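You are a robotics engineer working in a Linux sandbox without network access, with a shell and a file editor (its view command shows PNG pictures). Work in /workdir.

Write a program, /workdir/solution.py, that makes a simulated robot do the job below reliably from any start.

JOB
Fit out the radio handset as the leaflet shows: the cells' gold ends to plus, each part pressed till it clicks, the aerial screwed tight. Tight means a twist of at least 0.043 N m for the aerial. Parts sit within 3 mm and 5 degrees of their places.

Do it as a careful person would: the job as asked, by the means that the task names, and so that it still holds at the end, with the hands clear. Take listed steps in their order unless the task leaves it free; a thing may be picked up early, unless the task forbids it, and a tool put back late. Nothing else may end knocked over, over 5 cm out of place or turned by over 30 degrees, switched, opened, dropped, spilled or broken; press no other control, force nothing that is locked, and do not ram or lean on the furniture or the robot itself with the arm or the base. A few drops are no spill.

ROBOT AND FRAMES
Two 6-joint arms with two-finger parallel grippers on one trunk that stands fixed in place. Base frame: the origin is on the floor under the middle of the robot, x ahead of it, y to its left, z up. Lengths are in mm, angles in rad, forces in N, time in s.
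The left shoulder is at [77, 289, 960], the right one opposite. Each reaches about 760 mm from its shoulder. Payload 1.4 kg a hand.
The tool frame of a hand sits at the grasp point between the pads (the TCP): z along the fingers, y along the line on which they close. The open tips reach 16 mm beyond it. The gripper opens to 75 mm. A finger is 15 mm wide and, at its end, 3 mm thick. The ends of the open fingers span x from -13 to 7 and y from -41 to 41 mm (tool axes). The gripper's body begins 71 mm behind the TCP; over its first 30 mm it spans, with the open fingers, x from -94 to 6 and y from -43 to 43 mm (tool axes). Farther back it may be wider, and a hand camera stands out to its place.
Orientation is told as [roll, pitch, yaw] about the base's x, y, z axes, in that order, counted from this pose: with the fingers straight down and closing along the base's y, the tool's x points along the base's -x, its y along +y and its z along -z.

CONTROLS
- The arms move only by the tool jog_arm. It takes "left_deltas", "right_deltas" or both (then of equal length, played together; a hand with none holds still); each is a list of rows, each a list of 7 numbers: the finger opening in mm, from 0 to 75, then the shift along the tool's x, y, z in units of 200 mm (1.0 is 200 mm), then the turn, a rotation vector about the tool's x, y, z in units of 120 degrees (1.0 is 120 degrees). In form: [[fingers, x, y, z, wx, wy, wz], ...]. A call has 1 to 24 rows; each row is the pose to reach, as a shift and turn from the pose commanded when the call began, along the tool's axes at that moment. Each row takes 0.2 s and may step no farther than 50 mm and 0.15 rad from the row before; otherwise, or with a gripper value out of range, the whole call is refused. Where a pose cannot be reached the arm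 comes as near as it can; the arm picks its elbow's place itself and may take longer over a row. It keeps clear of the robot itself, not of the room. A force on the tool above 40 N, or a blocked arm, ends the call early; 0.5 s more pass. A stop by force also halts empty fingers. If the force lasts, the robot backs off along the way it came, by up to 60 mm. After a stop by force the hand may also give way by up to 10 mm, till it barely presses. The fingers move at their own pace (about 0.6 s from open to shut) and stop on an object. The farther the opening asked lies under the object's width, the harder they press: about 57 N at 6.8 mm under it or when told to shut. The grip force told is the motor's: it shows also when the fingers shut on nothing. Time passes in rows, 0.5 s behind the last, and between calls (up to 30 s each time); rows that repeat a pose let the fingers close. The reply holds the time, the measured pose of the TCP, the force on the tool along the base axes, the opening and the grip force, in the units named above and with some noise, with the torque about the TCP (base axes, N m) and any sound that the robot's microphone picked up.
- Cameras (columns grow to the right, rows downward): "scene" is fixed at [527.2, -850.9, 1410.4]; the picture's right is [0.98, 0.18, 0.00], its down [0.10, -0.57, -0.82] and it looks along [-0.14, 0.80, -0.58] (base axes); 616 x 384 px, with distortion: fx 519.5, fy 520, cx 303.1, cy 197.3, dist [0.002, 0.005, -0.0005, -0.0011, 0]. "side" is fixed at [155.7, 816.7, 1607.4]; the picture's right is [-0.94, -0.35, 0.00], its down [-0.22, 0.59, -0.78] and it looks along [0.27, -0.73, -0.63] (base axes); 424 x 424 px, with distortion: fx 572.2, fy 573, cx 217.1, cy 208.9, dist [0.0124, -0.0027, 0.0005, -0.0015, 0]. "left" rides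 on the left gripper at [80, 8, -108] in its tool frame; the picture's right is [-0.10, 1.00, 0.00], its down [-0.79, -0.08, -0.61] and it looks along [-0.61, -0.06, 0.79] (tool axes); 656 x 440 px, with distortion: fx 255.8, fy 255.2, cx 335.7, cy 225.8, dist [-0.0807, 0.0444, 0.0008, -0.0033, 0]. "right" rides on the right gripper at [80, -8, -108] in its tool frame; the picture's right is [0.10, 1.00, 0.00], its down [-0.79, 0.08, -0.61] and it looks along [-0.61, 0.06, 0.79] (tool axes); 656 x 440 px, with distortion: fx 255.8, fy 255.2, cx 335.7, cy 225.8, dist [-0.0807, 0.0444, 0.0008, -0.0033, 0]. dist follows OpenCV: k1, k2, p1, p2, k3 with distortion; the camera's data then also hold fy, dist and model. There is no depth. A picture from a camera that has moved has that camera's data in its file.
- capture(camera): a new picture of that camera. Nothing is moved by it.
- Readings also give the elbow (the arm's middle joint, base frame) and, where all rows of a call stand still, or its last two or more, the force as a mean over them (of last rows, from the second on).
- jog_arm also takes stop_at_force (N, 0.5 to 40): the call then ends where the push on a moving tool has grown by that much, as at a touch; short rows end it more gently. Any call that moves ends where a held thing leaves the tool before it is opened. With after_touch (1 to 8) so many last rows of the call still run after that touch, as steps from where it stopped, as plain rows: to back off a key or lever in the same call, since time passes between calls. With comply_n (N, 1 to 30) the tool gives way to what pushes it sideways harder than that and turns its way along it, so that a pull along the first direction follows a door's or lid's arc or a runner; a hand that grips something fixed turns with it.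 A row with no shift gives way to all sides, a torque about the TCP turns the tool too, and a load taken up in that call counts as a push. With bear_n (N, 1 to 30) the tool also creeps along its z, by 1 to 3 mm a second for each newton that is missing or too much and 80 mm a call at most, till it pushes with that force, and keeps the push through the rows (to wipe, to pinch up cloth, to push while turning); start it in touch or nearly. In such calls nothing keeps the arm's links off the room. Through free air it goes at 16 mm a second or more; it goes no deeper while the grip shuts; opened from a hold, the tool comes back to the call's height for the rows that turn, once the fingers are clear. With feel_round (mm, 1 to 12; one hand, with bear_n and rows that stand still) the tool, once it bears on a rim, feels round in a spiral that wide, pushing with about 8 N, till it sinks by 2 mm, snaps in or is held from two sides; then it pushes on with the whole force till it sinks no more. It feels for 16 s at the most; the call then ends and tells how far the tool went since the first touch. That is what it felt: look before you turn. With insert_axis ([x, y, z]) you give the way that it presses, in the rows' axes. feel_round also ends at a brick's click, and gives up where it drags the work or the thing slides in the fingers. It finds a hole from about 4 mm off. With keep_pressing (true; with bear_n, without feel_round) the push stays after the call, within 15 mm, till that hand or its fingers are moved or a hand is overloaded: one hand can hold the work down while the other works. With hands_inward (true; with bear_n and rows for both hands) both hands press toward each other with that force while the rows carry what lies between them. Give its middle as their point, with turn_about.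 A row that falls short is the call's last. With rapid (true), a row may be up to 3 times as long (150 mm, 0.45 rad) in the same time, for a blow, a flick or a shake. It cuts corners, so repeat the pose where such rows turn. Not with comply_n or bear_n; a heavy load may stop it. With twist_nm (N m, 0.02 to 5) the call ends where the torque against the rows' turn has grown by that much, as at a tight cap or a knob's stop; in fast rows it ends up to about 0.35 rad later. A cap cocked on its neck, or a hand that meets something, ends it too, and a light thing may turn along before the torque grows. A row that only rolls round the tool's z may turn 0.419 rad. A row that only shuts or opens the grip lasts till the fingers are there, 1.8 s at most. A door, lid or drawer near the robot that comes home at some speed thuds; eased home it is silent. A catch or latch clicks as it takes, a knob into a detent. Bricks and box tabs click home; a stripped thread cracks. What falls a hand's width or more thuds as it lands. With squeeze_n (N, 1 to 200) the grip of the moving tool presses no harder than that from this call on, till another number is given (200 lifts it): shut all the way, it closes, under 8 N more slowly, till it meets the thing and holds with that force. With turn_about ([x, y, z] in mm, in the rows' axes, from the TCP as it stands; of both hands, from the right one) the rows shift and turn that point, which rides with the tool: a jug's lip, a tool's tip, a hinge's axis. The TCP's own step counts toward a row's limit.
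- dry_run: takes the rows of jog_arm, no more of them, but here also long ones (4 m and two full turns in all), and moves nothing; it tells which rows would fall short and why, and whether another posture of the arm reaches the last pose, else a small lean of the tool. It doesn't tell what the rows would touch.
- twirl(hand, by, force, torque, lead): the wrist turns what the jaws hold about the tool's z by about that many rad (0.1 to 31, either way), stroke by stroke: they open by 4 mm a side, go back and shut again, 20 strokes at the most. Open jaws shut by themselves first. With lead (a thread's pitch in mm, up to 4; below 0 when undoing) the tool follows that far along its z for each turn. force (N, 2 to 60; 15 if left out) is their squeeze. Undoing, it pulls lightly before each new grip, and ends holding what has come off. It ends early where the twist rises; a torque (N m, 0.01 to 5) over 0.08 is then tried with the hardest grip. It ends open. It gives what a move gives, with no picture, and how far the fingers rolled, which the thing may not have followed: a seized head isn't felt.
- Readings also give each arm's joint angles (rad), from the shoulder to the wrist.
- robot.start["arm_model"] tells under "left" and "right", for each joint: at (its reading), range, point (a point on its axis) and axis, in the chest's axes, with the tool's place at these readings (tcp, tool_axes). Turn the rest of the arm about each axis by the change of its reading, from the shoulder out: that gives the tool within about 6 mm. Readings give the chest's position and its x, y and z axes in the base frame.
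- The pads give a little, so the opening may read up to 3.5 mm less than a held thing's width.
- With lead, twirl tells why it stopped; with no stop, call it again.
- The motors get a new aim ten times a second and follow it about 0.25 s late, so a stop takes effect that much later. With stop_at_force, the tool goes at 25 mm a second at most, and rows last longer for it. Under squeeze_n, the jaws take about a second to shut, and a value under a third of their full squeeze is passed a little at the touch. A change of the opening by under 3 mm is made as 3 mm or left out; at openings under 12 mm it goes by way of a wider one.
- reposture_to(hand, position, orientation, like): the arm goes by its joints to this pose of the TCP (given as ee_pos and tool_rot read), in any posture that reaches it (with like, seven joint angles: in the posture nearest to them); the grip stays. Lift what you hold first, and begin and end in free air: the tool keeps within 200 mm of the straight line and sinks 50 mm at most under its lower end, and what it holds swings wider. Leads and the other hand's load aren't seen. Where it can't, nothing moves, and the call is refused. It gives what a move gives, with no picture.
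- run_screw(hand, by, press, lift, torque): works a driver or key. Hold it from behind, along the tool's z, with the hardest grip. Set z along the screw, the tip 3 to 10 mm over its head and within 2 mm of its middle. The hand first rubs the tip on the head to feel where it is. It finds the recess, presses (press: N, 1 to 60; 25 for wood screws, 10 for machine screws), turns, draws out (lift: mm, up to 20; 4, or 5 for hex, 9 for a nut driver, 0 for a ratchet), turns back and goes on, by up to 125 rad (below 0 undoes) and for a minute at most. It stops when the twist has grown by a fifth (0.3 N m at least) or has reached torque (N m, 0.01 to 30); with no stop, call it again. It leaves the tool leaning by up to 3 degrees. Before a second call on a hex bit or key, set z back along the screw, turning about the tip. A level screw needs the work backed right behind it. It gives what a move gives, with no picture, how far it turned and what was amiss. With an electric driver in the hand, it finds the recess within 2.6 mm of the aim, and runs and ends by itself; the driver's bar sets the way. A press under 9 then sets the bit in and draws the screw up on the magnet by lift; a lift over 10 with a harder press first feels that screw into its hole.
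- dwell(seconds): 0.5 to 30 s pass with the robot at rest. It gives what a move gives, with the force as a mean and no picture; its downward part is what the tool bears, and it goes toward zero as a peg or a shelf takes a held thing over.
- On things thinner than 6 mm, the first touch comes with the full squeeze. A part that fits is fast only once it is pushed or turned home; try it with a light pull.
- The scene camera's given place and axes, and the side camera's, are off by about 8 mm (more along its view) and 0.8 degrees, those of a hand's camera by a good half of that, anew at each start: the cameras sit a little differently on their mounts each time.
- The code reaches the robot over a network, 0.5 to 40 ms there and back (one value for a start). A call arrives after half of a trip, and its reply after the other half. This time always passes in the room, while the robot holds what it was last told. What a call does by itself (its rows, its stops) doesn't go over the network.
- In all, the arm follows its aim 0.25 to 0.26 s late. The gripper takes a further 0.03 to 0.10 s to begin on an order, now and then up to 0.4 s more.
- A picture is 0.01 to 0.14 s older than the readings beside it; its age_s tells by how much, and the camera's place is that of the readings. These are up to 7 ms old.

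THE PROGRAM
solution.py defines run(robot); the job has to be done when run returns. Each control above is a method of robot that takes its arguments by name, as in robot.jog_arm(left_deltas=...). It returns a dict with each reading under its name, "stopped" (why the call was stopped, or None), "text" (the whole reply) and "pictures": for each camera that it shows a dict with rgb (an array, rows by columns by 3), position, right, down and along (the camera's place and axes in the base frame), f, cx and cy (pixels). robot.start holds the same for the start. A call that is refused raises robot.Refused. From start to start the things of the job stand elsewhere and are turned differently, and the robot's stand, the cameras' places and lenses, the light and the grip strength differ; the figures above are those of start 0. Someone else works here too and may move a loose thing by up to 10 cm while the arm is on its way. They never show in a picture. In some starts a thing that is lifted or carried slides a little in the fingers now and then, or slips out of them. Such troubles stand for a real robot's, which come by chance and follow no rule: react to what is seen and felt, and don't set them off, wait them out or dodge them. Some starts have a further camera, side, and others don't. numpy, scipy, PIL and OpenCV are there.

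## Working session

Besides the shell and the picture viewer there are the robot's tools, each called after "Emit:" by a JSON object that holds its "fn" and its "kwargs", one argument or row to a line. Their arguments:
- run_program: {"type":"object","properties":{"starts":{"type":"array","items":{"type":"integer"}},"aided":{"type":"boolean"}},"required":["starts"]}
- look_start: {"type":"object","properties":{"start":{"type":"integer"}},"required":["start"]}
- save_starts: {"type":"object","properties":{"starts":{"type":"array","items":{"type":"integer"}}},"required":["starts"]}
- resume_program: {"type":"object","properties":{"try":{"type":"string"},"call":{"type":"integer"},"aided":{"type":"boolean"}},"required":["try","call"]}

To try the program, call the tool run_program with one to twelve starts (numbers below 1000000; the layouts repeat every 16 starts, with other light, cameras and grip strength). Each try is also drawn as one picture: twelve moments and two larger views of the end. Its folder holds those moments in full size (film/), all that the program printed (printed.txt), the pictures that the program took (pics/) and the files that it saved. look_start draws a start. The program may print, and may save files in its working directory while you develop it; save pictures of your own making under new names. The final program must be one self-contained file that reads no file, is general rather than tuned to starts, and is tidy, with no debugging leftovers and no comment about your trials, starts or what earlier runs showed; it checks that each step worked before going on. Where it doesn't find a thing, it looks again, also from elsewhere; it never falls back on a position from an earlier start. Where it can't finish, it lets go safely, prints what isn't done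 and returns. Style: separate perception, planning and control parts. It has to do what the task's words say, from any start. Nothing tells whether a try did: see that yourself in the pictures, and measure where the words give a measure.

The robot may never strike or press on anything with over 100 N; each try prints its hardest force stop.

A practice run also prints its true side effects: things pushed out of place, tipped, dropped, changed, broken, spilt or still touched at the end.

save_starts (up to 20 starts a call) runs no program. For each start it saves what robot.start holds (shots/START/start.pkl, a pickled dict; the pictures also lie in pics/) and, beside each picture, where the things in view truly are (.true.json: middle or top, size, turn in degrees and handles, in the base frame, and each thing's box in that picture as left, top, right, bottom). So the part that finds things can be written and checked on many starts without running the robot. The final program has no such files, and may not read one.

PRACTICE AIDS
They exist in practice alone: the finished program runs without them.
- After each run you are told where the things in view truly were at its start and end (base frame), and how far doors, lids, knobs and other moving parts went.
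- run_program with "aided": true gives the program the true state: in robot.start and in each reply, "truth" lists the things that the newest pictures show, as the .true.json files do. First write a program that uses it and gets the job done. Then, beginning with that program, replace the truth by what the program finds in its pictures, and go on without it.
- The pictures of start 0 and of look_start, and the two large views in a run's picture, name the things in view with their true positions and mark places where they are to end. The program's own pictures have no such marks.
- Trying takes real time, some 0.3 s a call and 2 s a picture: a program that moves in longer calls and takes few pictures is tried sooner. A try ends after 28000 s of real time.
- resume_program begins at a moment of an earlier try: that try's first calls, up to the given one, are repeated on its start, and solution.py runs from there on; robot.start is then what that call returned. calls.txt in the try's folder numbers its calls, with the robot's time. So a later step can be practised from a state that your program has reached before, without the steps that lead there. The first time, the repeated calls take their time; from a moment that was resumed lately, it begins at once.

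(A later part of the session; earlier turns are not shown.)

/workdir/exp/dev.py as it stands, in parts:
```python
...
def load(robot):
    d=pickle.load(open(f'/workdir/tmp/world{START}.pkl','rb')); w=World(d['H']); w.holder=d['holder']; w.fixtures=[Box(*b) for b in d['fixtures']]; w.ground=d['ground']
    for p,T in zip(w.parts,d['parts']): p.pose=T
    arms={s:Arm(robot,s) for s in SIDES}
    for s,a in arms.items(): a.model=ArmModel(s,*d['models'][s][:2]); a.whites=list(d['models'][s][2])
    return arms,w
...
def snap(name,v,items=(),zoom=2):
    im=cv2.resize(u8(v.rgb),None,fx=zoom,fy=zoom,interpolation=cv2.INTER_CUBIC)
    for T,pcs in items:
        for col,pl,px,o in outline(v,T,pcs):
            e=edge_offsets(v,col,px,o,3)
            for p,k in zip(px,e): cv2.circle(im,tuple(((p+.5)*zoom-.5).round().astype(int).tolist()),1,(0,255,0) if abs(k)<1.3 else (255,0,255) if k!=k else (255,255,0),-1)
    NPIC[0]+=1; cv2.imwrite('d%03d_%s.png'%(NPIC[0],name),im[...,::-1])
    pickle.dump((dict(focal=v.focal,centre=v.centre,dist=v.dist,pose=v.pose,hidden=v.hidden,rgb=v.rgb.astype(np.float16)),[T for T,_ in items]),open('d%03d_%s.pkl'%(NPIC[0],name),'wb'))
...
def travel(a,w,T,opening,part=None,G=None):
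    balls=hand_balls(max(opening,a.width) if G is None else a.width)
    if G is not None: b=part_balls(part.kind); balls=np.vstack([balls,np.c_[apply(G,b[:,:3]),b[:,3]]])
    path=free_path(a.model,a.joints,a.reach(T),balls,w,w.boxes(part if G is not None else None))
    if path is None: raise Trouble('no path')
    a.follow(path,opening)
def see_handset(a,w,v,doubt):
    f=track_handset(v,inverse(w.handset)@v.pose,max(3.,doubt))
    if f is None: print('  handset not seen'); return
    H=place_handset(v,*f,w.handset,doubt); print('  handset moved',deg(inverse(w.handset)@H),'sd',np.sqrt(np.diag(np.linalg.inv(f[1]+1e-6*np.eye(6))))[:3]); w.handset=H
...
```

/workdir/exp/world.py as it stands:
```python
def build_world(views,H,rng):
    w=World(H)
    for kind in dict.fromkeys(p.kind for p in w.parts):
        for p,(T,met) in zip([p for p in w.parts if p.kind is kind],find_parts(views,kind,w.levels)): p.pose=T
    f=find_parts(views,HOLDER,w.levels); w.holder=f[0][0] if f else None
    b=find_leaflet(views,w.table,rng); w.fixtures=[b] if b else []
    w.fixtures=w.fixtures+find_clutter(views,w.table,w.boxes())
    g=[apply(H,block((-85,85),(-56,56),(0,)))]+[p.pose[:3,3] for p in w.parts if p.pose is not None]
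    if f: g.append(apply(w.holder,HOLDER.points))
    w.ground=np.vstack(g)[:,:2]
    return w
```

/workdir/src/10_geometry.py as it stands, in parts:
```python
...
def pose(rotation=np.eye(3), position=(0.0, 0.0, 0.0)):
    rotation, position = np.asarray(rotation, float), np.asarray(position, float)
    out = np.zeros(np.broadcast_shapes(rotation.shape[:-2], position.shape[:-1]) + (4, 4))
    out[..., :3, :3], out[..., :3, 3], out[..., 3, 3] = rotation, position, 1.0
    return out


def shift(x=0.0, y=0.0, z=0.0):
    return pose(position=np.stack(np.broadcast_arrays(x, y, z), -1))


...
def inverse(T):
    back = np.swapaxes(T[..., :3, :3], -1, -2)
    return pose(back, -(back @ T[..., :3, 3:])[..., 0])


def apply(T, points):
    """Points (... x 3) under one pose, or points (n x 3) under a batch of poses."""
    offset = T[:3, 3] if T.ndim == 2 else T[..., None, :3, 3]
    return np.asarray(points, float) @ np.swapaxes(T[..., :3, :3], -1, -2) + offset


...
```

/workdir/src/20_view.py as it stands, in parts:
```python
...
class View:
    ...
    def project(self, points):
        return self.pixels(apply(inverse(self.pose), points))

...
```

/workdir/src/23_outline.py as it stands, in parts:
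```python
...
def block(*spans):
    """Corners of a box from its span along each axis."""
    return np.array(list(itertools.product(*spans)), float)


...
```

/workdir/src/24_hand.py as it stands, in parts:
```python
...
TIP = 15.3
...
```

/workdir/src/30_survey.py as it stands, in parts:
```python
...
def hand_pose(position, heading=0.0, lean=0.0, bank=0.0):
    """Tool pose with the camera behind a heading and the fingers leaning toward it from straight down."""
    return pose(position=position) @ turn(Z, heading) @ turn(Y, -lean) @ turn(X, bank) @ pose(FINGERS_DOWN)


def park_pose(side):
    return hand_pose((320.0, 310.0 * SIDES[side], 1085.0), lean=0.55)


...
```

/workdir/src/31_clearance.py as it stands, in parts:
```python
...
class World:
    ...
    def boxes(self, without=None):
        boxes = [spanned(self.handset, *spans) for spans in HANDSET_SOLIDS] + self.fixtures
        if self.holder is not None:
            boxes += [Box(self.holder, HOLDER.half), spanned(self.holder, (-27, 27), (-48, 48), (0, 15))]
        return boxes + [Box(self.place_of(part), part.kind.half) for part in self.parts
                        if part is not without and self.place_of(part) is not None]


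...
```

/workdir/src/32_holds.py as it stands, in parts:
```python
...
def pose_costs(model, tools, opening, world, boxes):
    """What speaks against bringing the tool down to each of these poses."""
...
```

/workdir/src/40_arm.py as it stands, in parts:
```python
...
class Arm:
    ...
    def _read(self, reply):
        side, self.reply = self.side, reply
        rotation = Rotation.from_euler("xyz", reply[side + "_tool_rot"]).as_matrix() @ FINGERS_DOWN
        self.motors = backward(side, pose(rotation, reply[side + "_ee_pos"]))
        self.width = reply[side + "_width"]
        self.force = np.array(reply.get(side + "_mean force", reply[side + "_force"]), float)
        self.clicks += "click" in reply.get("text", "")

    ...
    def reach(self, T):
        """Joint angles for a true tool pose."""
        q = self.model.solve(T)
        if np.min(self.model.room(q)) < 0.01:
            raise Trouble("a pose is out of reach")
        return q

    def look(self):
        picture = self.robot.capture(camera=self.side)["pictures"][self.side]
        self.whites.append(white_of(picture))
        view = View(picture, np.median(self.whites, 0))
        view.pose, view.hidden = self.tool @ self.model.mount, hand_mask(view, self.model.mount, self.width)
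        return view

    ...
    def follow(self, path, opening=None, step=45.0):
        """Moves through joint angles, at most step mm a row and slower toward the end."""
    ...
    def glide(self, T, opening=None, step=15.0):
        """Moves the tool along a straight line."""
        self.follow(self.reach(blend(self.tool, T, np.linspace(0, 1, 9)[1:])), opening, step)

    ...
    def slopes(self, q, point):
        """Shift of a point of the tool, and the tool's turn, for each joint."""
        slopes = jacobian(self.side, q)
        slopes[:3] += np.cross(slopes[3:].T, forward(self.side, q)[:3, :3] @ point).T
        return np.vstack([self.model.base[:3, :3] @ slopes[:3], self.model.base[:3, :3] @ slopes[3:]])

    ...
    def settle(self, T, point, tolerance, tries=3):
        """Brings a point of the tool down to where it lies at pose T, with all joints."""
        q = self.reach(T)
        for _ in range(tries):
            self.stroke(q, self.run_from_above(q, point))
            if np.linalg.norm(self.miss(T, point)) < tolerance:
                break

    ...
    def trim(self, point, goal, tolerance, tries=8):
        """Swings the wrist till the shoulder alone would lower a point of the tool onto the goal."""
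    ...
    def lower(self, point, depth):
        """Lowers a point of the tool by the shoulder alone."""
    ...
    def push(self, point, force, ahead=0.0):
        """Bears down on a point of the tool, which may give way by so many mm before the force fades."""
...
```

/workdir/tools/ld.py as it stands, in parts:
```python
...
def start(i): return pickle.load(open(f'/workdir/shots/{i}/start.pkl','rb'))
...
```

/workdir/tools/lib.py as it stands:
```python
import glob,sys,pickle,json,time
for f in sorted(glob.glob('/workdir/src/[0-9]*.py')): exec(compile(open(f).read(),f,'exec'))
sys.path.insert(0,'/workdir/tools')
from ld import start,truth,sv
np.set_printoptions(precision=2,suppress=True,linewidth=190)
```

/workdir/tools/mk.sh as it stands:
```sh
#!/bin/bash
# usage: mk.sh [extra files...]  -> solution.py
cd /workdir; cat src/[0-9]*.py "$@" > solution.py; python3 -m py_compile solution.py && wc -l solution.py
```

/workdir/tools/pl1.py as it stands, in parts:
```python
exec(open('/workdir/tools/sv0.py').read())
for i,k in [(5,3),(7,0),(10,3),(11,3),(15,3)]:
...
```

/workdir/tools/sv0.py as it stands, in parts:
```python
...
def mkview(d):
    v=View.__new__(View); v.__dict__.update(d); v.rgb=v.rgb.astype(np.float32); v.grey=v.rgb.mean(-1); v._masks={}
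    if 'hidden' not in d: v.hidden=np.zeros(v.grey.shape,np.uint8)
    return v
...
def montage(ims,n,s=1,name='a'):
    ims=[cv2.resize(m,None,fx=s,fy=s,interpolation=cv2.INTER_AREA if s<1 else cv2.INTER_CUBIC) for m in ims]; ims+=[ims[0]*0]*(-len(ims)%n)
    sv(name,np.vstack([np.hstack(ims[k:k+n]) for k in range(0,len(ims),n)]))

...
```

```bash
cd /workdir && cat runs/017_start0/printed.txt; ls runs/017_start0
```

```text
first cell right lean 20 seen 0.63 [ 0.14 -2.36 -0.42]
  miss [-1.58  0.87  0.47]
  width 12.7 56.9 [-0.25  0.25  0.   -0.03 -0.39  0.23]
  held 1.00 [-1.37  0.25  0.67] [ 0.09 -0.8   0.27]
  seat lean 19
  handset moved [-0.16 -0.46  0.81 -0.1  -0.09 -0.02] sd [0.56 0.52 0.18]
  held 0.62 [ 0.15 -0.09 -0.09] [-0.05 -0.36 -0.16]
  handset moved [-0.16 -0.51 -0.25 -0.09  0.01 -0.07] sd [0.83 0.52 0.2 ]
  held 0.79 [-0.01 -0.17  0.02] [-0.01 -0.86 -0.13]
  trimmed 0.31 in 0s [ 1.06  0.71 16.65  0.13  0.09  0.07]
   low [-0.16 -0.95 10.43 -0.32  0.65  0.04] [-1.1 -0.4  0.5] w 12.7 [] []
   3 [-0.52 -2.01  9.2  -0.43  0.76  0.01] [2.1 1.  4.1] w 12.7 [] []
   6 [-0.16 -2.65  8.69 -0.43  0.87 -0.11] [1.7 0.6 5.4] w 12.7 [] []
   10 [-1.31 -2.33  8.16 -0.54  0.99 -0.03] [ 0.  -0.4  8.9] w 12.7 [] []
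   14 [-0.79 -2.32  3.28 -0.43  0.99 -0.11] [ 1.4  0.2 12.7] w 12.7 [] []
   18 [-0.57 -2.72 -0.72 -0.43  0.99 -0.11] [ 1.4  0.5 17. ] w 12.7 [] []
   22 [-2.37 -3.57 -2.6  -0.82  1.15 -0.06] [ 1.   0.2 20.7] w 12.7 [] []
   26 [-4.52 -3.94 -4.86 -0.99  1.43  0.12] [ 0.3 -1.1 24.8] w 12.7 [] []
  held 0.62 [-0.63  0.12 -0.84] [-0.05  6.85 -0.12]
  handset not seen
   seen [-4.16 -3.79 -3.87 -0.98  8.28  0.2 ] [ 0.3 -1.1 24.8] w 12.7 [] []
   eased [ 1.02 -1.01  0.87 -0.24  7.22  0.06] [-0.4  0.1  5. ] w 12.9 [] []
  handset moved [-0.29 -0.57  0.65 -0.27 -0.39  0.22] sd [0.6  0.46 0.17]
  after 0.75 [ 3.   -6.4  40.28  0.67  7.99  0.77]
second cell right lean 10 seen 0.40 [ 6.35  0.97 -0.17]
  miss [ 0.76 -0.3   1.62]
  width 12.9 57.1 [ 0.65 -0.42  0.83  0.1   0.05 -0.12]
  held 0.13 [-1.96 -0.02 -0.21] [-0.   -0.12  0.13]
  seat lean 22
  handset moved [-1.02  0.43 -0.12  0.02  0.3   0.06] sd [1.16 0.61 0.42]
  held 0.09 [2.5  0.19 1.8 ] [0.12 3.47 0.88]
  handset moved [-0.43  0.14 -0.39  0.14  0.1   0.13] sd [0.53 0.42 0.23]
  held 0.53 [5.09 0.7  0.55] [0.1  0.57 0.43]
  trimmed 0.25 in 0s [ 0.96  5.98 14.11 -0.16 -0.07  0.07]
   low [-0.58  0.13  9.94 -0.53  0.39 -0.08] [-0.1  0.6  2.1] w 12.9 [] []
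   3 [-0.26 -0.16  8.37 -0.88  0.11 -0.04] [ 2.2 -0.5  1.6] w 12.9 [] []
   6 [-0.12 -4.69  0.24 -2.11  0.06 -0.4 ] [-0.4  0.3  2.1] w 12.9 [] []
   10 [-0.45 -5.34 -0.82 -2.39  0.02 -0.46] [1.7 1.1 8.1] w 12.9 [] []
   14 [-1.41 -5.32 -1.76 -2.62  0.08 -0.39] [-1.1  0.1 12.2] w 12.9 [] []
   18 [-2.26 -5.35 -2.4  -2.78  0.21 -0.36] [-0.4 -0.3 17.1] w 12.9 [] []
   22 [-3.47 -6.42 -3.53 -2.99  0.44 -0.28] [-0.6 -0.5 21.5] w 12.9 [] []
   26 [-5.22 -8.18 -5.6  -3.38  0.73 -0.23] [-2.1 -0.8 25.3] w 12.9 [] []
  held 0.66 [-1.85  0.07  1.07] [-0.01  2.39  0.08]
  handset not seen
   seen [-3.22 -7.91 -6.28 -3.36  3.02  0.44] [-2.1 -0.8 25.3] w 12.9 [] []
   eased [ 1.23 -3.02  0.09 -2.05  2.18  0.3 ] [4.4 0.5 2.9] w 12.9 [] []
  handset moved [-0.35  0.28  0.68 -0.02  0.01 -0.21] sd [0.59 0.55 0.24]
  after 0.68 [ -1.07 -37.48  45.58  -0.28   8.9    2.21]
calls.txt
d001_pre.pkl
d001_pre.png
d002_lift.pkl
d002_lift.png
d003_high.pkl
d003_high.png
d004_low.pkl
d004_low.png
d005_pressed.pkl
d005_pressed.png
d006_after.pkl
d006_after.png
d007_pre.pkl
d007_pre.png
d008_lift.pkl
d008_lift.png
d009_high.pkl
d009_high.png
d010_low.pkl
d010_low.png
d011_pressed.pkl
d011_pressed.png
d012_after.pkl
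d012_after.png
film
film.png
pics
printed.txt
solution.py
```

```bash
cd /workdir && cat > tools/mo.py <<'E'
import sys,glob,cv2,numpy as np
# mo.py run pattern ncols [scale] [x0 y0 x1 y1]
run=sorted(glob.glob('/workdir/runs/%s*'%sys.argv[1]))[-1]; fs=sorted(f for p in sys.argv[2].split(',') for f in glob.glob(run+'/'+p+'.png')); n=int(sys.argv[3]); s=float(sys.argv[4]) if len(sys.argv)>4 else .5
ims=[]
for f in fs:
    m=cv2.imread(f)
    if len(sys.argv)>5: x0,y0,x1,y1=map(int,sys.argv[5:9]); m=m[y0:y1,x0:x1]
    m=cv2.resize(m,None,fx=s,fy=s,interpolation=cv2.INTER_AREA); cv2.putText(m,f.split('/')[-1][:-4],(4,14),0,.45,(0,0,255),1); ims.append(m)
h,w=max(m.shape[0] for m in ims),max(m.shape[1] for m in ims); ims=[cv2.copyMakeBorder(m,0,h-m.shape[0],0,w-m.shape[1],0) for m in ims]
ims+=[ims[0]*0]*(-len(ims)%n); cv2.imwrite('/workdir/tmp/a.png',np.vstack([np.hstack(ims[k:k+n]) for k in range(0,len(ims),n)]))
E
python3 tools/mo.py 017 'd0*' 4 0.6 330 130 1030 680
```

```text
(no output)
```

View /workdir/tmp/a.png

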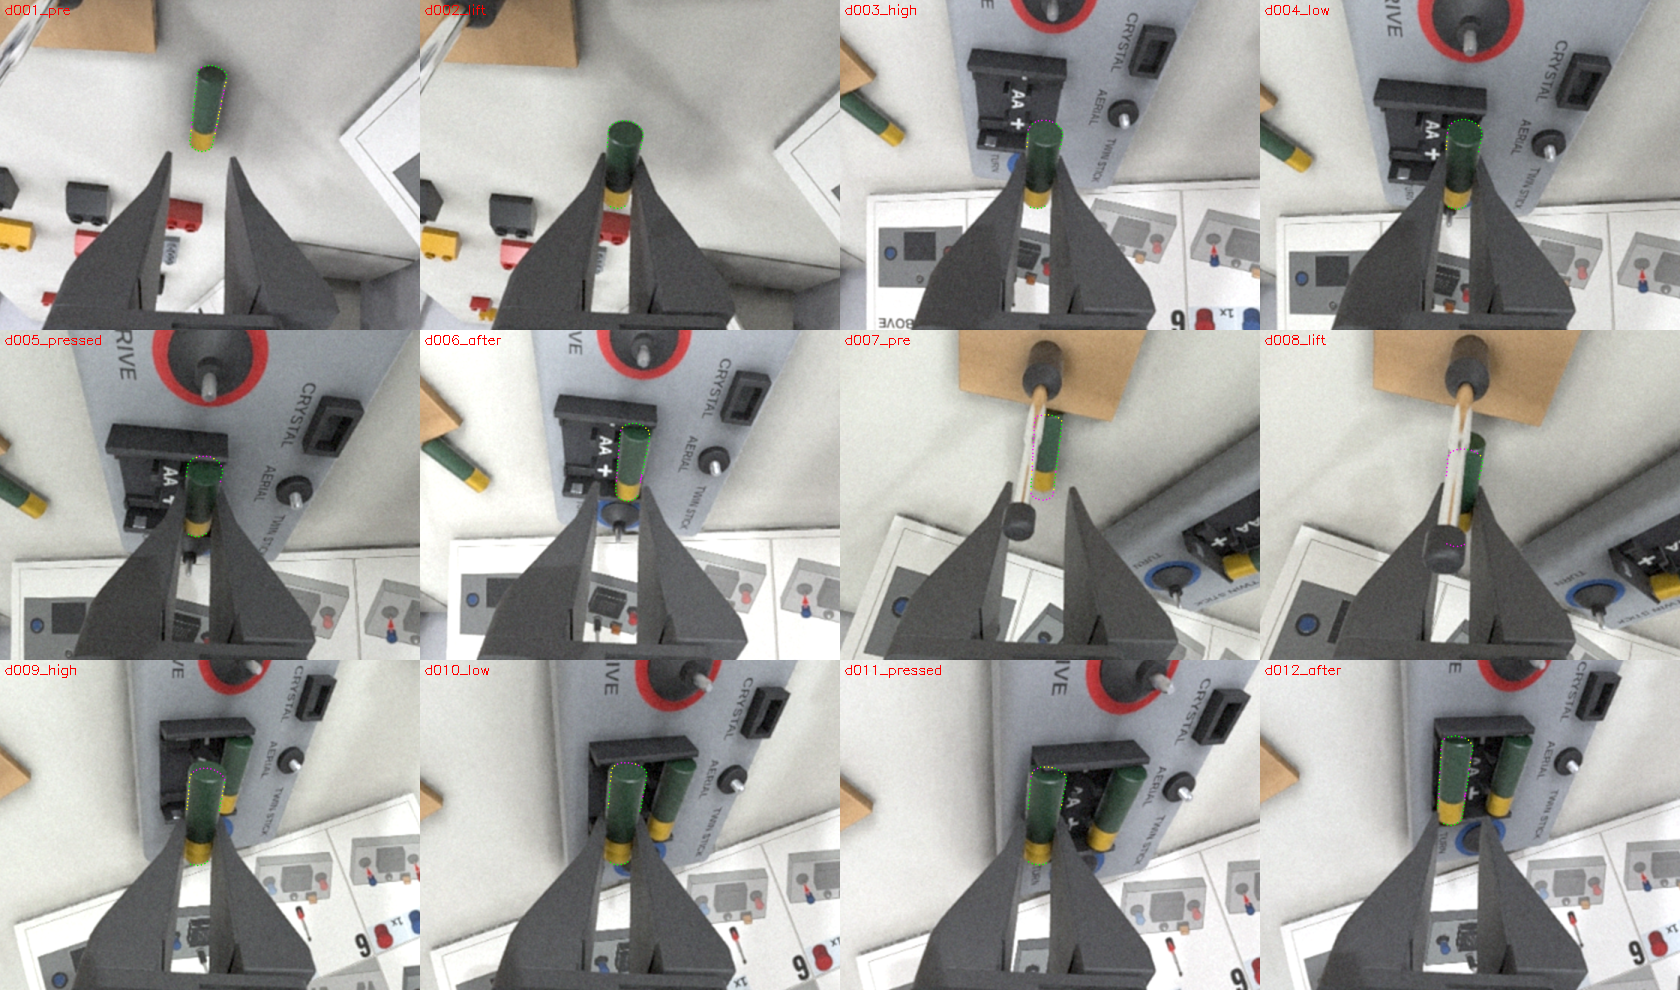

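```bash
cd /workdir && ls runs/017_start0/film runs/017_start0/pics | head -60; python3 tools/mo.py 017 'd003*,d004*,d005*,d006*,d009*,d012*' 3 1.9 500 220 790 440
```

```text
runs/017_start0/film:
00_0s.png
01_14s.png
02_21s.png
03_34s.png
04_44s.png
05_50s.png
06_61s.png
07_67s.png
08_78s.png
09_89s.png
10_95s.png
11_103s.png

runs/017_start0/pics:
000_left.json
000_left.png
000_right.json
000_right.png
000_scene.json
000_scene.png
000_side.json
000_side.png
009_right.json
009_right.png
017_right.json
017_right.png
019_right.json
019_right.png
025_right.json
025_right.png
039_right.json
039_right.png
044_right.json
044_right.png
046_right.json
046_right.png
054_right.json
054_right.png
057_right.json
057_right.png
059_right.json
059_right.png
073_right.json
073_right.png
078_right.json
078_right.png
```

View /workdir/tmp/a.png

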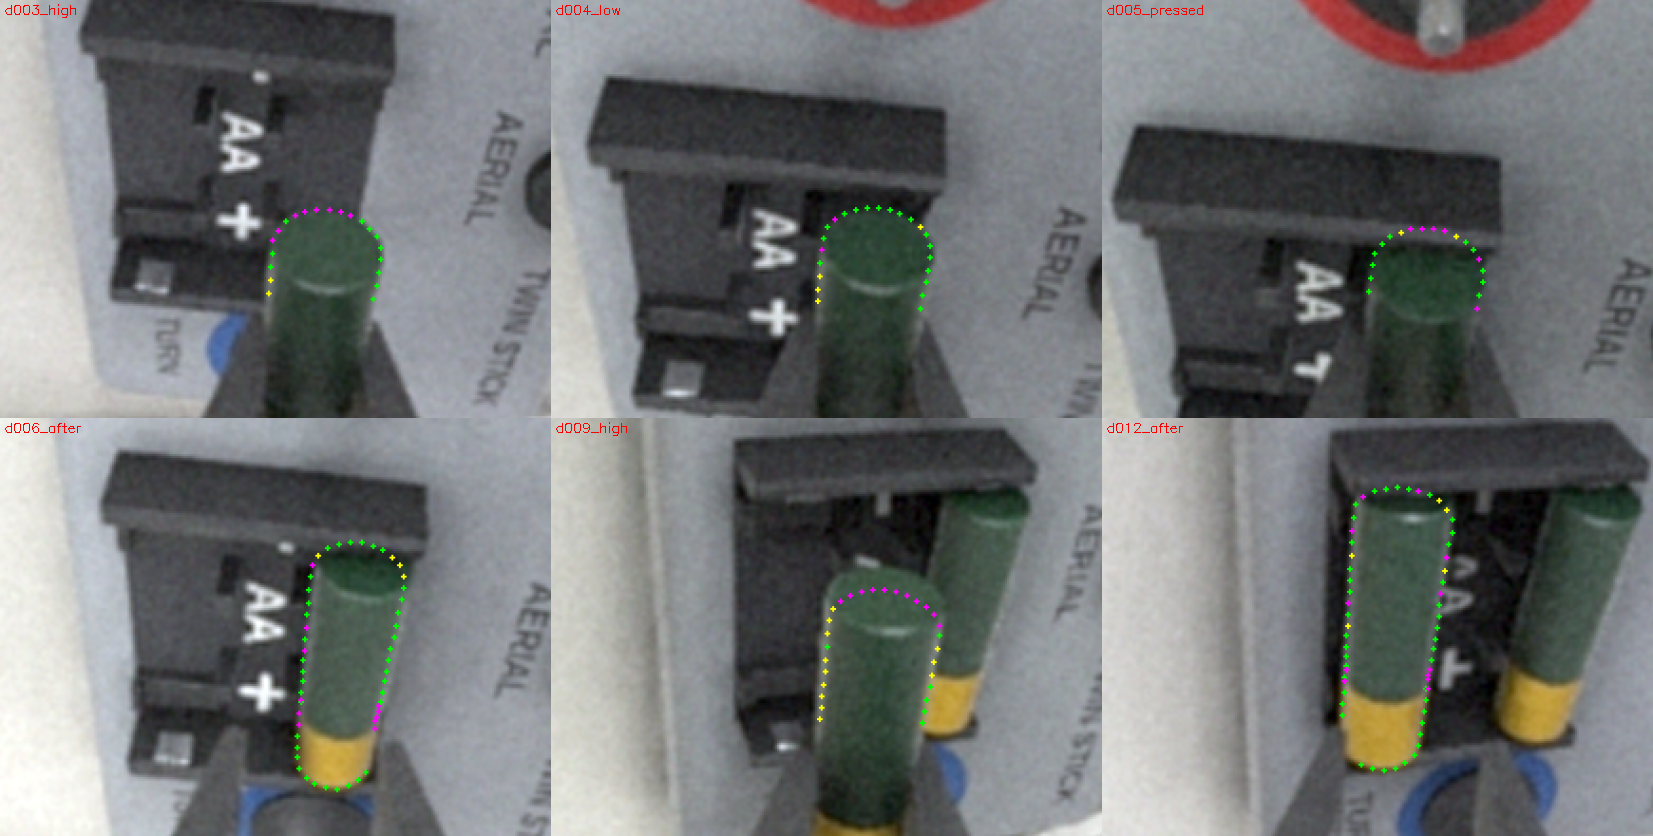

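```bash
cd /workdir && tail -n 3 runs/017_start0/calls.txt; cat >> exp/dev.py <<'E'
def tell(reply,*names):
    for t in reply.get('truth',[]) if isinstance(reply.get('truth'),list) else reply.get('truth',{}).get('things',[]):
        if any(n in t['name'] for n in names): print('   T',t['name'],t['centre'],t.get('yaw'),t.get('tilt'),t.get('foot_top_z'),{k:v for k,v in t.items() if k not in ('name','centre','yaw','tilt','foot_top_z','size','box')})
def truth(robot,*names): tell(robot.capture(camera='scene'),*names)
E
cat > exp/e3.py <<'E'
def run(robot):
    arms,w=load(robot); a=arms['right']; print(robot.start.keys())
    for p in w.parts[:2]: p.seated=True
    truth(robot,'cell','handset')
    for pos,head,lean in (((0,-20,75),np.pi/2,.6),((-10,-20,75),.3,.3),((20,-20,90),.3,-.5),((20,-20,90),2.2,.2)):
        try: travel(a,w,w.handset@hand_pose(pos,head,lean),75); v=a.look(); see_handset(a,w,v,5); snap('x',v)
        except Trouble as e: print(e)
E
tools/mk.sh exp/dev.py exp/e3.py
```

```text
59 100.7 s jog_arm
60 102.8 s jog_arm
61 102.8 s capture
1490 solution.py
```

Emit:
{"fn": "resume_program", "kwargs": {
  "try": "017_start0",
  "call": 78,
  "aided": true
}}

```text
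refused: call: 1 to 61 in that try
```

Emit:
{"fn": "resume_program", "kwargs": {
  "try": "017_start0",
  "call": 61,
  "aided": true
}}

```text
start 0: the program ran to its end; ended at 114 s after 7 calls; force stops 0; side effects: none; picture: runs/018_start0/film.png
truly, at the start (base frame, mm): radio handset middle [512.0, -40.0, 767.0], turned -15.0 degrees; green cell middle [528.0, -178.0, 747.0], turned 19.0 degrees; green cell middle [544.0, -258.0, 747.0], turned -81.0 degrees; cell cover middle [456.0, 128.0, 752.0], turned 62.0 degrees; crystal middle [372.0, -50.0, 744.0], turned 130.0 degrees; red stick knob middle [329.0, 32.0, 750.0], turned 69.0 degrees; blue stick knob middle [362.0, 156.0, 750.0], turned 93.0 degrees; aerial middle [482.0, -198.0, 798.0], turned -77.0 degrees; yellow two-by-two sloped brick middle [405.0, -465.0, 752.0], turned 87.0 degrees; black two-by-two sloped brick middle [405.0, -375.0, 752.0], turned 94.0 degrees; red two-by-two sloped brick middle [480.0, -465.0, 752.0], turned 92.0 degrees; toy wheel middle [485.0, -561.0, 754.0], turned to 0.0 degrees (shut 0.0, open 360.0); black two-by-two sloped brick middle [480.0, -375.0, 752.0], turned 97.0 degrees; dark grey wheeled base middle [525.0, -610.0, 758.0], turned -90.0 degrees; grey two-by-four building plate middle [555.0, -465.0, 745.0], turned -82.0 degrees; toy wheel middle [565.0, -561.0, 754.0], turned to 0.0 degrees (shut 0.0, open 360.0)
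truly, at the end (base frame, mm): radio handset middle [510.0, -41.0, 767.0], turned -15.0 degrees; green cell middle [501.0, -76.0, 783.0], turned -16.0 degrees; green cell middle [509.0, -47.0, 783.0], turned -16.0 degrees; cell cover middle [456.0, 128.0, 752.0], turned 62.0 degrees; crystal middle [372.0, -50.0, 744.0], turned 130.0 degrees; red stick knob middle [329.0, 32.0, 750.0], turned 69.0 degrees; blue stick knob middle [362.0, 156.0, 750.0], turned 93.0 degrees; aerial middle [480.0, -199.0, 798.0], turned -77.0 degrees; cell holder middle [429.0, -210.0, 750.0], turned -77.0 degrees; leaflet middle [728.0, -47.0, 873.0], turned -92.0 degrees; black two-by-two sloped brick middle [480.0, -375.0, 752.0], turned 97.0 degrees; red two-by-two sloped brick middle [555.0, -375.0, 752.0], turned -90.0 degrees; black two-by-two sloped brick middle [405.0, -375.0, 752.0], turned 94.0 degrees; grey two-by-four building plate middle [555.0, -465.0, 745.0], turned -82.0 degrees; yellow two-by-two sloped brick middle [405.0, -465.0, 752.0], turned 87.0 degrees
truly, parts that move: toy wheel turns from 0 (shut) to 360 (open) degrees: 0 at the start, 0 to 0 on the way, 0 at the end; toy wheel turns from 0 (shut) to 360 (open) degrees: 0 at the start, 0 to 0 on the way, 0 at the end
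dict_keys(['stopped', 'text', 'clock', 'left_ee_pos', 'left_tool_rot', 'left_force', 'left_wrist_torque', 'left_width', 'left_grip_force', 'left_joint angles', 'left_elbow', 'right_ee_pos', 'right_tool_rot', 'right_force', 'right_wrist_torque', 'right_width', 'right_grip_force', 'right_joint angles', 'right_elbow', 'chest position', 'chest axes', 'taken', 'truth', 'pictures', 'arm_model'])
   T radio handset [510.0, -41.0, 767.0] -15.0 0 [740.0, 794.0] {}
   T green cell [501.0, -76.0, 783.0] -16.0 3 [775.0, 790.0] {}
   T green cell [509.0, -47.0, 783.0] -16.0 68 [772.0, 795.0] {}
   T cell cover [456.0, 128.0, 752.0] 62.0 0 [740.0, 763.0] {}
   T cell holder [429.0, -210.0, 750.0] -77.0 0 [740.0, 759.0] {}
  handset moved [-2.08 -1.61  0.52  0.06  0.12  0.18] sd [0.64 0.44 0.16]
  handset moved [ 0.18 -0.24  0.1  -0.35 -0.25 -0.14] sd [0.4  0.46 0.17]
a pose is out of reach
a pose is out of reach
```

```bash
cd /workdir && python3 tools/mo.py 018 'd0*' 2 0.8 200 60 1100 560
```

```text
(no output)
```

View /workdir/tmp/a.png

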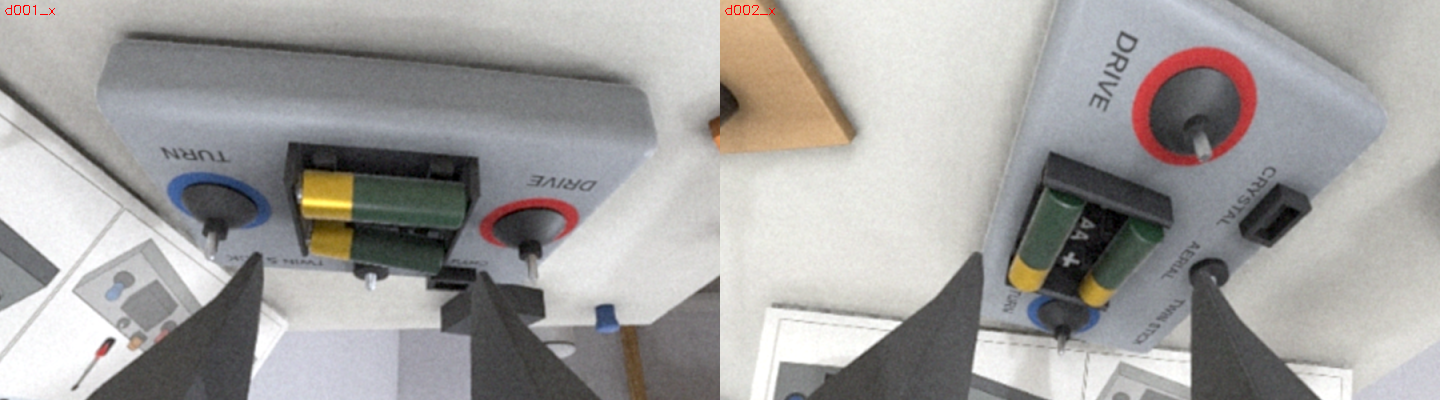

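```bash
cd /workdir && cat >> exp/dev.py <<'E'
KNOWN=None
def extra(a):
    base={'stopped','text','pictures','truth','clock','taken','chest position','chest axes'}
    return {k:v for k,v in a.reply.items() if k not in base and not k.startswith(('left_','right_','left joints','right joints'))},[l for l in a.reply['text'].split('\n') if ':' not in l[:40]]
def poke(a,w,spot,head,lean,forces=(3,6,10,14,18,22,26),robot=None,names=()):
    T=w.handset@hand_pose(spot,head,lean)@shift(-.6,0,-TIP); tip=np.array([.6,0,TIP])
    travel(a,w,shift(z=30)@T,0); see_handset(a,w,a.look(),3); T=w.handset@hand_pose(spot,head,lean)@shift(-.6,0,-TIP)
    way=a.slopes(a.reach(T),tip)[:3,1]; a.settle(pose(position=5*way/way[2])@T,tip,1.5); a.trim(tip,apply(T,tip),.5); a.lower(tip,6)
    for F in (0,)+forces+(0,):
        a.push(tip,F,2 if F else 0); print('   ',F,apply(inverse(w.handset)@a.tool,tip),a.force,extra(a))
    a.glide(shift(z=30)@a.tool); truth(a.robot,*names)
E
cat > exp/e3.py <<'E'
def run(robot):
    arms,w=load(robot); a=arms['right']
    for p in w.parts[:2]: p.seated=True
    w.handset=w.handset@shift(-2,-1.5,0)
    poke(a,w,(0,-36,50),0,.1,names=['green'])
    poke(a,w,(-12,-6,52),0,.1,names=['green'])
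    travel(a,w,w.handset@hand_pose((0,-20,75),np.pi/2,.6),75); snap('x',a.look())
E
tools/mk.sh exp/dev.py exp/e3.py
```

```text
1501 solution.py
```

Emit:
{"fn": "resume_program", "kwargs": {
  "try": "017_start0",
  "call": 61,
  "aided": true
}}

```text
start 0: the program crashed; ended at 133 s after 20 calls; force stops 0; side effects: none; picture: runs/019_start0/film.png
truly, at the start (base frame, mm): radio handset middle [512.0, -40.0, 767.0], turned -15.0 degrees; green cell middle [528.0, -178.0, 747.0], turned 19.0 degrees; green cell middle [544.0, -258.0, 747.0], turned -81.0 degrees; cell cover middle [456.0, 128.0, 752.0], turned 62.0 degrees; crystal middle [372.0, -50.0, 744.0], turned 130.0 degrees; red stick knob middle [329.0, 32.0, 750.0], turned 69.0 degrees; blue stick knob middle [362.0, 156.0, 750.0], turned 93.0 degrees; aerial middle [482.0, -198.0, 798.0], turned -77.0 degrees; yellow two-by-two sloped brick middle [405.0, -465.0, 752.0], turned 87.0 degrees; black two-by-two sloped brick middle [405.0, -375.0, 752.0], turned 94.0 degrees; red two-by-two sloped brick middle [480.0, -465.0, 752.0], turned 92.0 degrees; toy wheel middle [485.0, -561.0, 754.0], turned to 0.0 degrees (shut 0.0, open 360.0); black two-by-two sloped brick middle [480.0, -375.0, 752.0], turned 97.0 degrees; dark grey wheeled base middle [525.0, -610.0, 758.0], turned -90.0 degrees; grey two-by-four building plate middle [555.0, -465.0, 745.0], turned -82.0 degrees; toy wheel middle [565.0, -561.0, 754.0], turned to 0.0 degrees (shut 0.0, open 360.0)
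truly, at the end (base frame, mm): radio handset middle [510.0, -41.0, 767.0], turned -15.0 degrees; green cell middle [501.0, -76.0, 781.0], turned -16.0 degrees; green cell middle [509.0, -47.0, 783.0], turned -16.0 degrees; cell cover middle [456.0, 128.0, 752.0], turned 62.0 degrees; crystal middle [372.0, -50.0, 744.0], turned 130.0 degrees; red stick knob middle [329.0, 32.0, 750.0], turned 69.0 degrees; blue stick knob middle [362.0, 156.0, 750.0], turned 93.0 degrees; aerial middle [480.0, -199.0, 798.0], turned -77.0 degrees; cell holder middle [429.0, -210.0, 750.0], turned -77.0 degrees; leaflet middle [728.0, -47.0, 873.0], turned -92.0 degrees; red two-by-two sloped brick middle [555.0, -375.0, 752.0], turned -90.0 degrees; black two-by-two sloped brick middle [480.0, -375.0, 752.0], turned 97.0 degrees; black two-by-two sloped brick middle [405.0, -375.0, 752.0], turned 94.0 degrees; grey two-by-four building plate middle [555.0, -465.0, 745.0], turned -82.0 degrees
truly, parts that move: toy wheel turns from 0 (shut) to 360 (open) degrees: 0 at the start, 0 to 0 on the way, 0 at the end; toy wheel turns from 0 (shut) to 360 (open) degrees: 0 at the start, 0 to 0 on the way, 0 at the end
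  handset moved [ 0.55 -0.15  0.63  0.04 -0.03  0.08] sd [0.98 0.66 0.3 ]
    0 [ -0.31 -34.65  51.71] [-5.7 -2.8 -1. ] ({}, ["right joints allow a turn about the tool's z of: [1.396, -2.793]"])
    3 [ -0.9  -34.4   51.21] [ 0.2 -0.5  1.5] ({}, ["right joints allow a turn about the tool's z of: [1.396, -2.793]"])
    6 [ -1.26 -34.64  50.29] [2.3 0.8 6.7] ({}, ["right joints allow a turn about the tool's z of: [1.396, -2.793]"])
    10 [ -2.08 -34.35  47.98] [ 3.5  1.8 10.4] ({'heard': 'snap'}, ["right joints allow a turn about the tool's z of: [1.396, -2.793]"])
    14 [ -2.09 -33.95  47.18] [-3.  -1.5 13.5] ({}, ["right joints allow a turn about the tool's z of: [1.396, -2.793]"])
    18 [ -2.45 -34.47  46.39] [-3.5 -1.2 17. ] ({}, ["right joints allow a turn about the tool's z of: [1.396, -2.793]"])
    22 [ -2.55 -34.94  45.87] [-4.6 -2.5 21.8] ({}, ["right joints allow a turn about the tool's z of: [1.396, -2.793]"])
    26 [ -3.21 -34.83  44.96] [-3.7 -2.2 26. ] ({}, ["right joints allow a turn about the tool's z of: [1.396, -2.793]"])
    0 [ -1.21 -34.02  49.09] [-0.5 -2.   4.5] ({}, ["right joints allow a turn about the tool's z of: [1.396, -2.793]"])
   T green cell [501.0, -76.0, 781.0] -16.0 0 [774.0, 788.0] {}
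   T green cell [509.0, -47.0, 783.0] -16.0 68 [772.0, 795.0] {}
Traceback (most recent call last):
  File "solution.py", line 1500, in run
    poke(a,w,(-12,-6,52),0,.1,names=['green'])
    ~~~~^^^^^^^^^^^^^^^^^^^^^^^^^^^^^^^^^^^^^^
  File "solution.py", line 1490, in poke
    travel(a,w,shift(z=30)@T,0); see_handset(a,w,a.look(),3); T=w.handset@hand_pose(spot,head,lean)@shift(-.6,0,-TIP)
    ~~~~~~^^^^^^^^^^^^^^^^^^^^^
  File "solution.py", line 1430, in travel
    path=free_path(a.model,a.joints,a.reach(T),balls,w,w.boxes(part if G is not None else None))
                                    ~~~~~~~^^^
  File "solution.py", line 1265, in reach
    raise Trouble("a pose is out of reach")
<run_path>.Trouble: a pose is out of reach
```

```bash
cd /workdir && sed -i 's/self.clicks += "click" in reply.get("text", "")/self.clicks += any(word in str(reply.get("heard", "")) for word in ("snap", "click"))/' src/40_arm.py && cat > exp/e3.py <<'E'
def run(robot):
    arms,w=load(robot)
    for s,a in arms.items(): a.follow([a.reach(park_pose(s))])
    M={s:a.model for s,a in arms.items()}; rng=np.random.default_rng(0)
    for az in (0,45,90,135,180,270,315):
        n=20000; az=np.radians(az); eye=w.handset[:3,3]+w.handset[:3,:3]@np.c_[np.cos(az)*75+rng.normal(size=n)*12,np.sin(az)*75-15+rng.normal(size=n)*12,rng.uniform(85,150,n)].T[:,:].T.T[:,0] if False else apply(w.handset,np.c_[np.cos(az)*75+rng.normal(size=n)*12,np.sin(az)*75-15+rng.normal(size=n)*12,rng.uniform(85,160,n)])
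        best=None
        for s,a in arms.items():
            T=hand_pose(np.zeros((n,3)),rng.uniform(-np.pi,np.pi,n),rng.uniform(-.7,1.1,n),rng.uniform(-.6,.6,n)); T[:,:3,3]=eye-(T@a.model.mount)[:,:3,3]
            loc=apply(inverse(T@a.model.mount)@w.handset,np.array([[0,-21,38.]]))[:,0]; ok=(abs(loc[:,0]/loc[:,2])<.6)&(loc[:,1]/loc[:,2]<-.15)&(loc[:,1]/loc[:,2]>-.65)&(loc[:,2]>0)
            T=T[ok]; c=pose_costs(a.model,shift(z=-8)@T,75,w,w.boxes())*.01+np.linalg.norm(loc[ok],axis=1)/200
            if len(c) and (best is None or c.min()<best[0]): best=(c.min(),a,T[c.argmin()])
        if best[0]>5: continue
        c,a,T=best
        for o in arms.values():
            if o is not a and np.linalg.norm((o.tool-park_pose(o.side))[:3,3])>30: travel(o,w,park_pose(o.side),75)
        try: travel(a,w,T,75); v=a.look(); see_handset(a,w,v,5); v.pose=inverse(w.handset)@v.pose; snap('az%d'%np.degrees(az),v)
        except Trouble as e: print(e)
E
tools/mk.sh exp/dev.py exp/e3.py
```

```text
1512 solution.py
```

Emit:
{"fn": "run_program", "kwargs": {
  "starts": [8]
}}

```text
start 8: the program ran to its end; ended at 67 s after 26 calls; force stops 0; side effects: none; picture: runs/020_start8/film.png
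truly, at the start (base frame, mm): radio handset middle [433.0, 53.0, 767.0], turned -86.0 degrees; green cell middle [618.0, 7.0, 747.0], turned 82.0 degrees; green cell middle [599.0, 83.0, 747.0], turned -134.0 degrees; cell cover middle [386.0, 208.0, 752.0], turned 85.0 degrees; crystal middle [485.0, 185.0, 744.0], turned 42.0 degrees; red stick knob middle [549.0, -35.0, 750.0], turned -169.0 degrees; blue stick knob middle [523.0, 110.0, 750.0], turned -114.0 degrees; aerial middle [471.0, -90.0, 798.0], turned -90.0 degrees; cell holder middle [419.0, -90.0, 750.0], turned -90.0 degrees; black two-by-two sloped brick middle [405.0, -275.0, 752.0], turned 94.0 degrees; black two-by-two sloped brick middle [480.0, -275.0, 752.0], turned 97.0 degrees; yellow two-by-two sloped brick middle [405.0, -365.0, 752.0], turned 87.0 degrees; red two-by-two sloped brick middle [555.0, -275.0, 752.0], turned -90.0 degrees; red two-by-two sloped brick middle [480.0, -365.0, 752.0], turned 92.0 degrees
truly, at the end (base frame, mm): radio handset middle [433.0, 53.0, 767.0], turned -86.0 degrees; green cell middle [618.0, 7.0, 747.0], turned 82.0 degrees; green cell middle [599.0, 83.0, 747.0], turned -134.0 degrees; cell cover middle [386.0, 208.0, 752.0], turned 85.0 degrees; crystal middle [485.0, 185.0, 744.0], turned 42.0 degrees; red stick knob middle [549.0, -35.0, 750.0], turned -169.0 degrees; blue stick knob middle [523.0, 110.0, 750.0], turned -114.0 degrees; aerial middle [471.0, -90.0, 798.0], turned -90.0 degrees; cell holder middle [419.0, -90.0, 750.0], turned -90.0 degrees; leaflet middle [740.0, 46.0, 873.0], turned -91.0 degrees; red two-by-two sloped brick middle [555.0, -275.0, 752.0], turned -90.0 degrees; black two-by-two sloped brick middle [480.0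, -275.0, 752.0], turned 97.0 degrees; black two-by-two sloped brick middle [405.0, -275.0, 752.0], turned 94.0 degrees; red two-by-two sloped brick middle [480.0, -365.0, 752.0], turned 92.0 degrees; grey two-by-four building plate middle [555.0, -365.0, 745.0], turned -82.0 degrees; yellow two-by-two sloped brick middle [405.0, -365.0, 752.0], turned 87.0 degrees
truly, parts that move: toy wheel turns from 0 (shut) to 360 (open) degrees: 0 at the start, 0 to 0 on the way, 0 at the end
  handset not seen
  handset not seen
  handset not seen
  handset moved [ 0.22 -0.32  0.03 -0.26 -0.29 -0.02] sd [0.78 0.63 0.24]
  handset not seen
  handset moved [-0.97  0.26 -0.27  0.3   0.4   0.11] sd [0.23 0.26 0.14]
  handset moved [ 0.32 -0.38  0.38  0.08 -0.14 -0.26] sd [0.2  0.25 0.16]
```

```bash
cd /workdir && cat > tools/bay.py <<'E'
exec(open('/workdir/tools/sv0.py').read())
ims=[]
for f in sorted(glob.glob('/workdir/runs/020*/d0*.pkl')):
    v=mkview(pickle.load(open(f,'rb'))[0]); c=v.project(apply(np.eye(4),block((-32,32),(-48,6),(30,47)))); m=(c.min(0)+c.max(0))/2; h=np.ptp(c,axis=0).max()/2+3; z=420/(2*h)
    M=np.array([[z,0,-(m[0]-h)*z],[0,z,-(m[1]-h)*z]]); im=cv2.warpAffine((np.clip(v.rgb/.6,0,1)**.8*255).astype(np.uint8),M,(420,420),flags=cv2.INTER_CUBIC)
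    cv2.putText(im,f[-12:-4],(4,14),0,.5,(255,0,0),1); ims.append(im); print(f[-12:],v.pose[:3,3])
montage(ims,4)
E
python3 tools/bay.py
```

```text
d001_az0.pkl [ 60.5  -35.56  87.43]
002_az45.pkl [42.75 21.83 84.86]
003_az90.pkl [ 3.43 45.28 85.56]
04_az135.pkl [-47.19  15.66  90.75]
05_az180.pkl [-46.64   3.11  84.76]
06_az270.pkl [  0.73 -79.25  85.85]
07_az315.pkl [ 34.89 -66.21  95.4 ]
```

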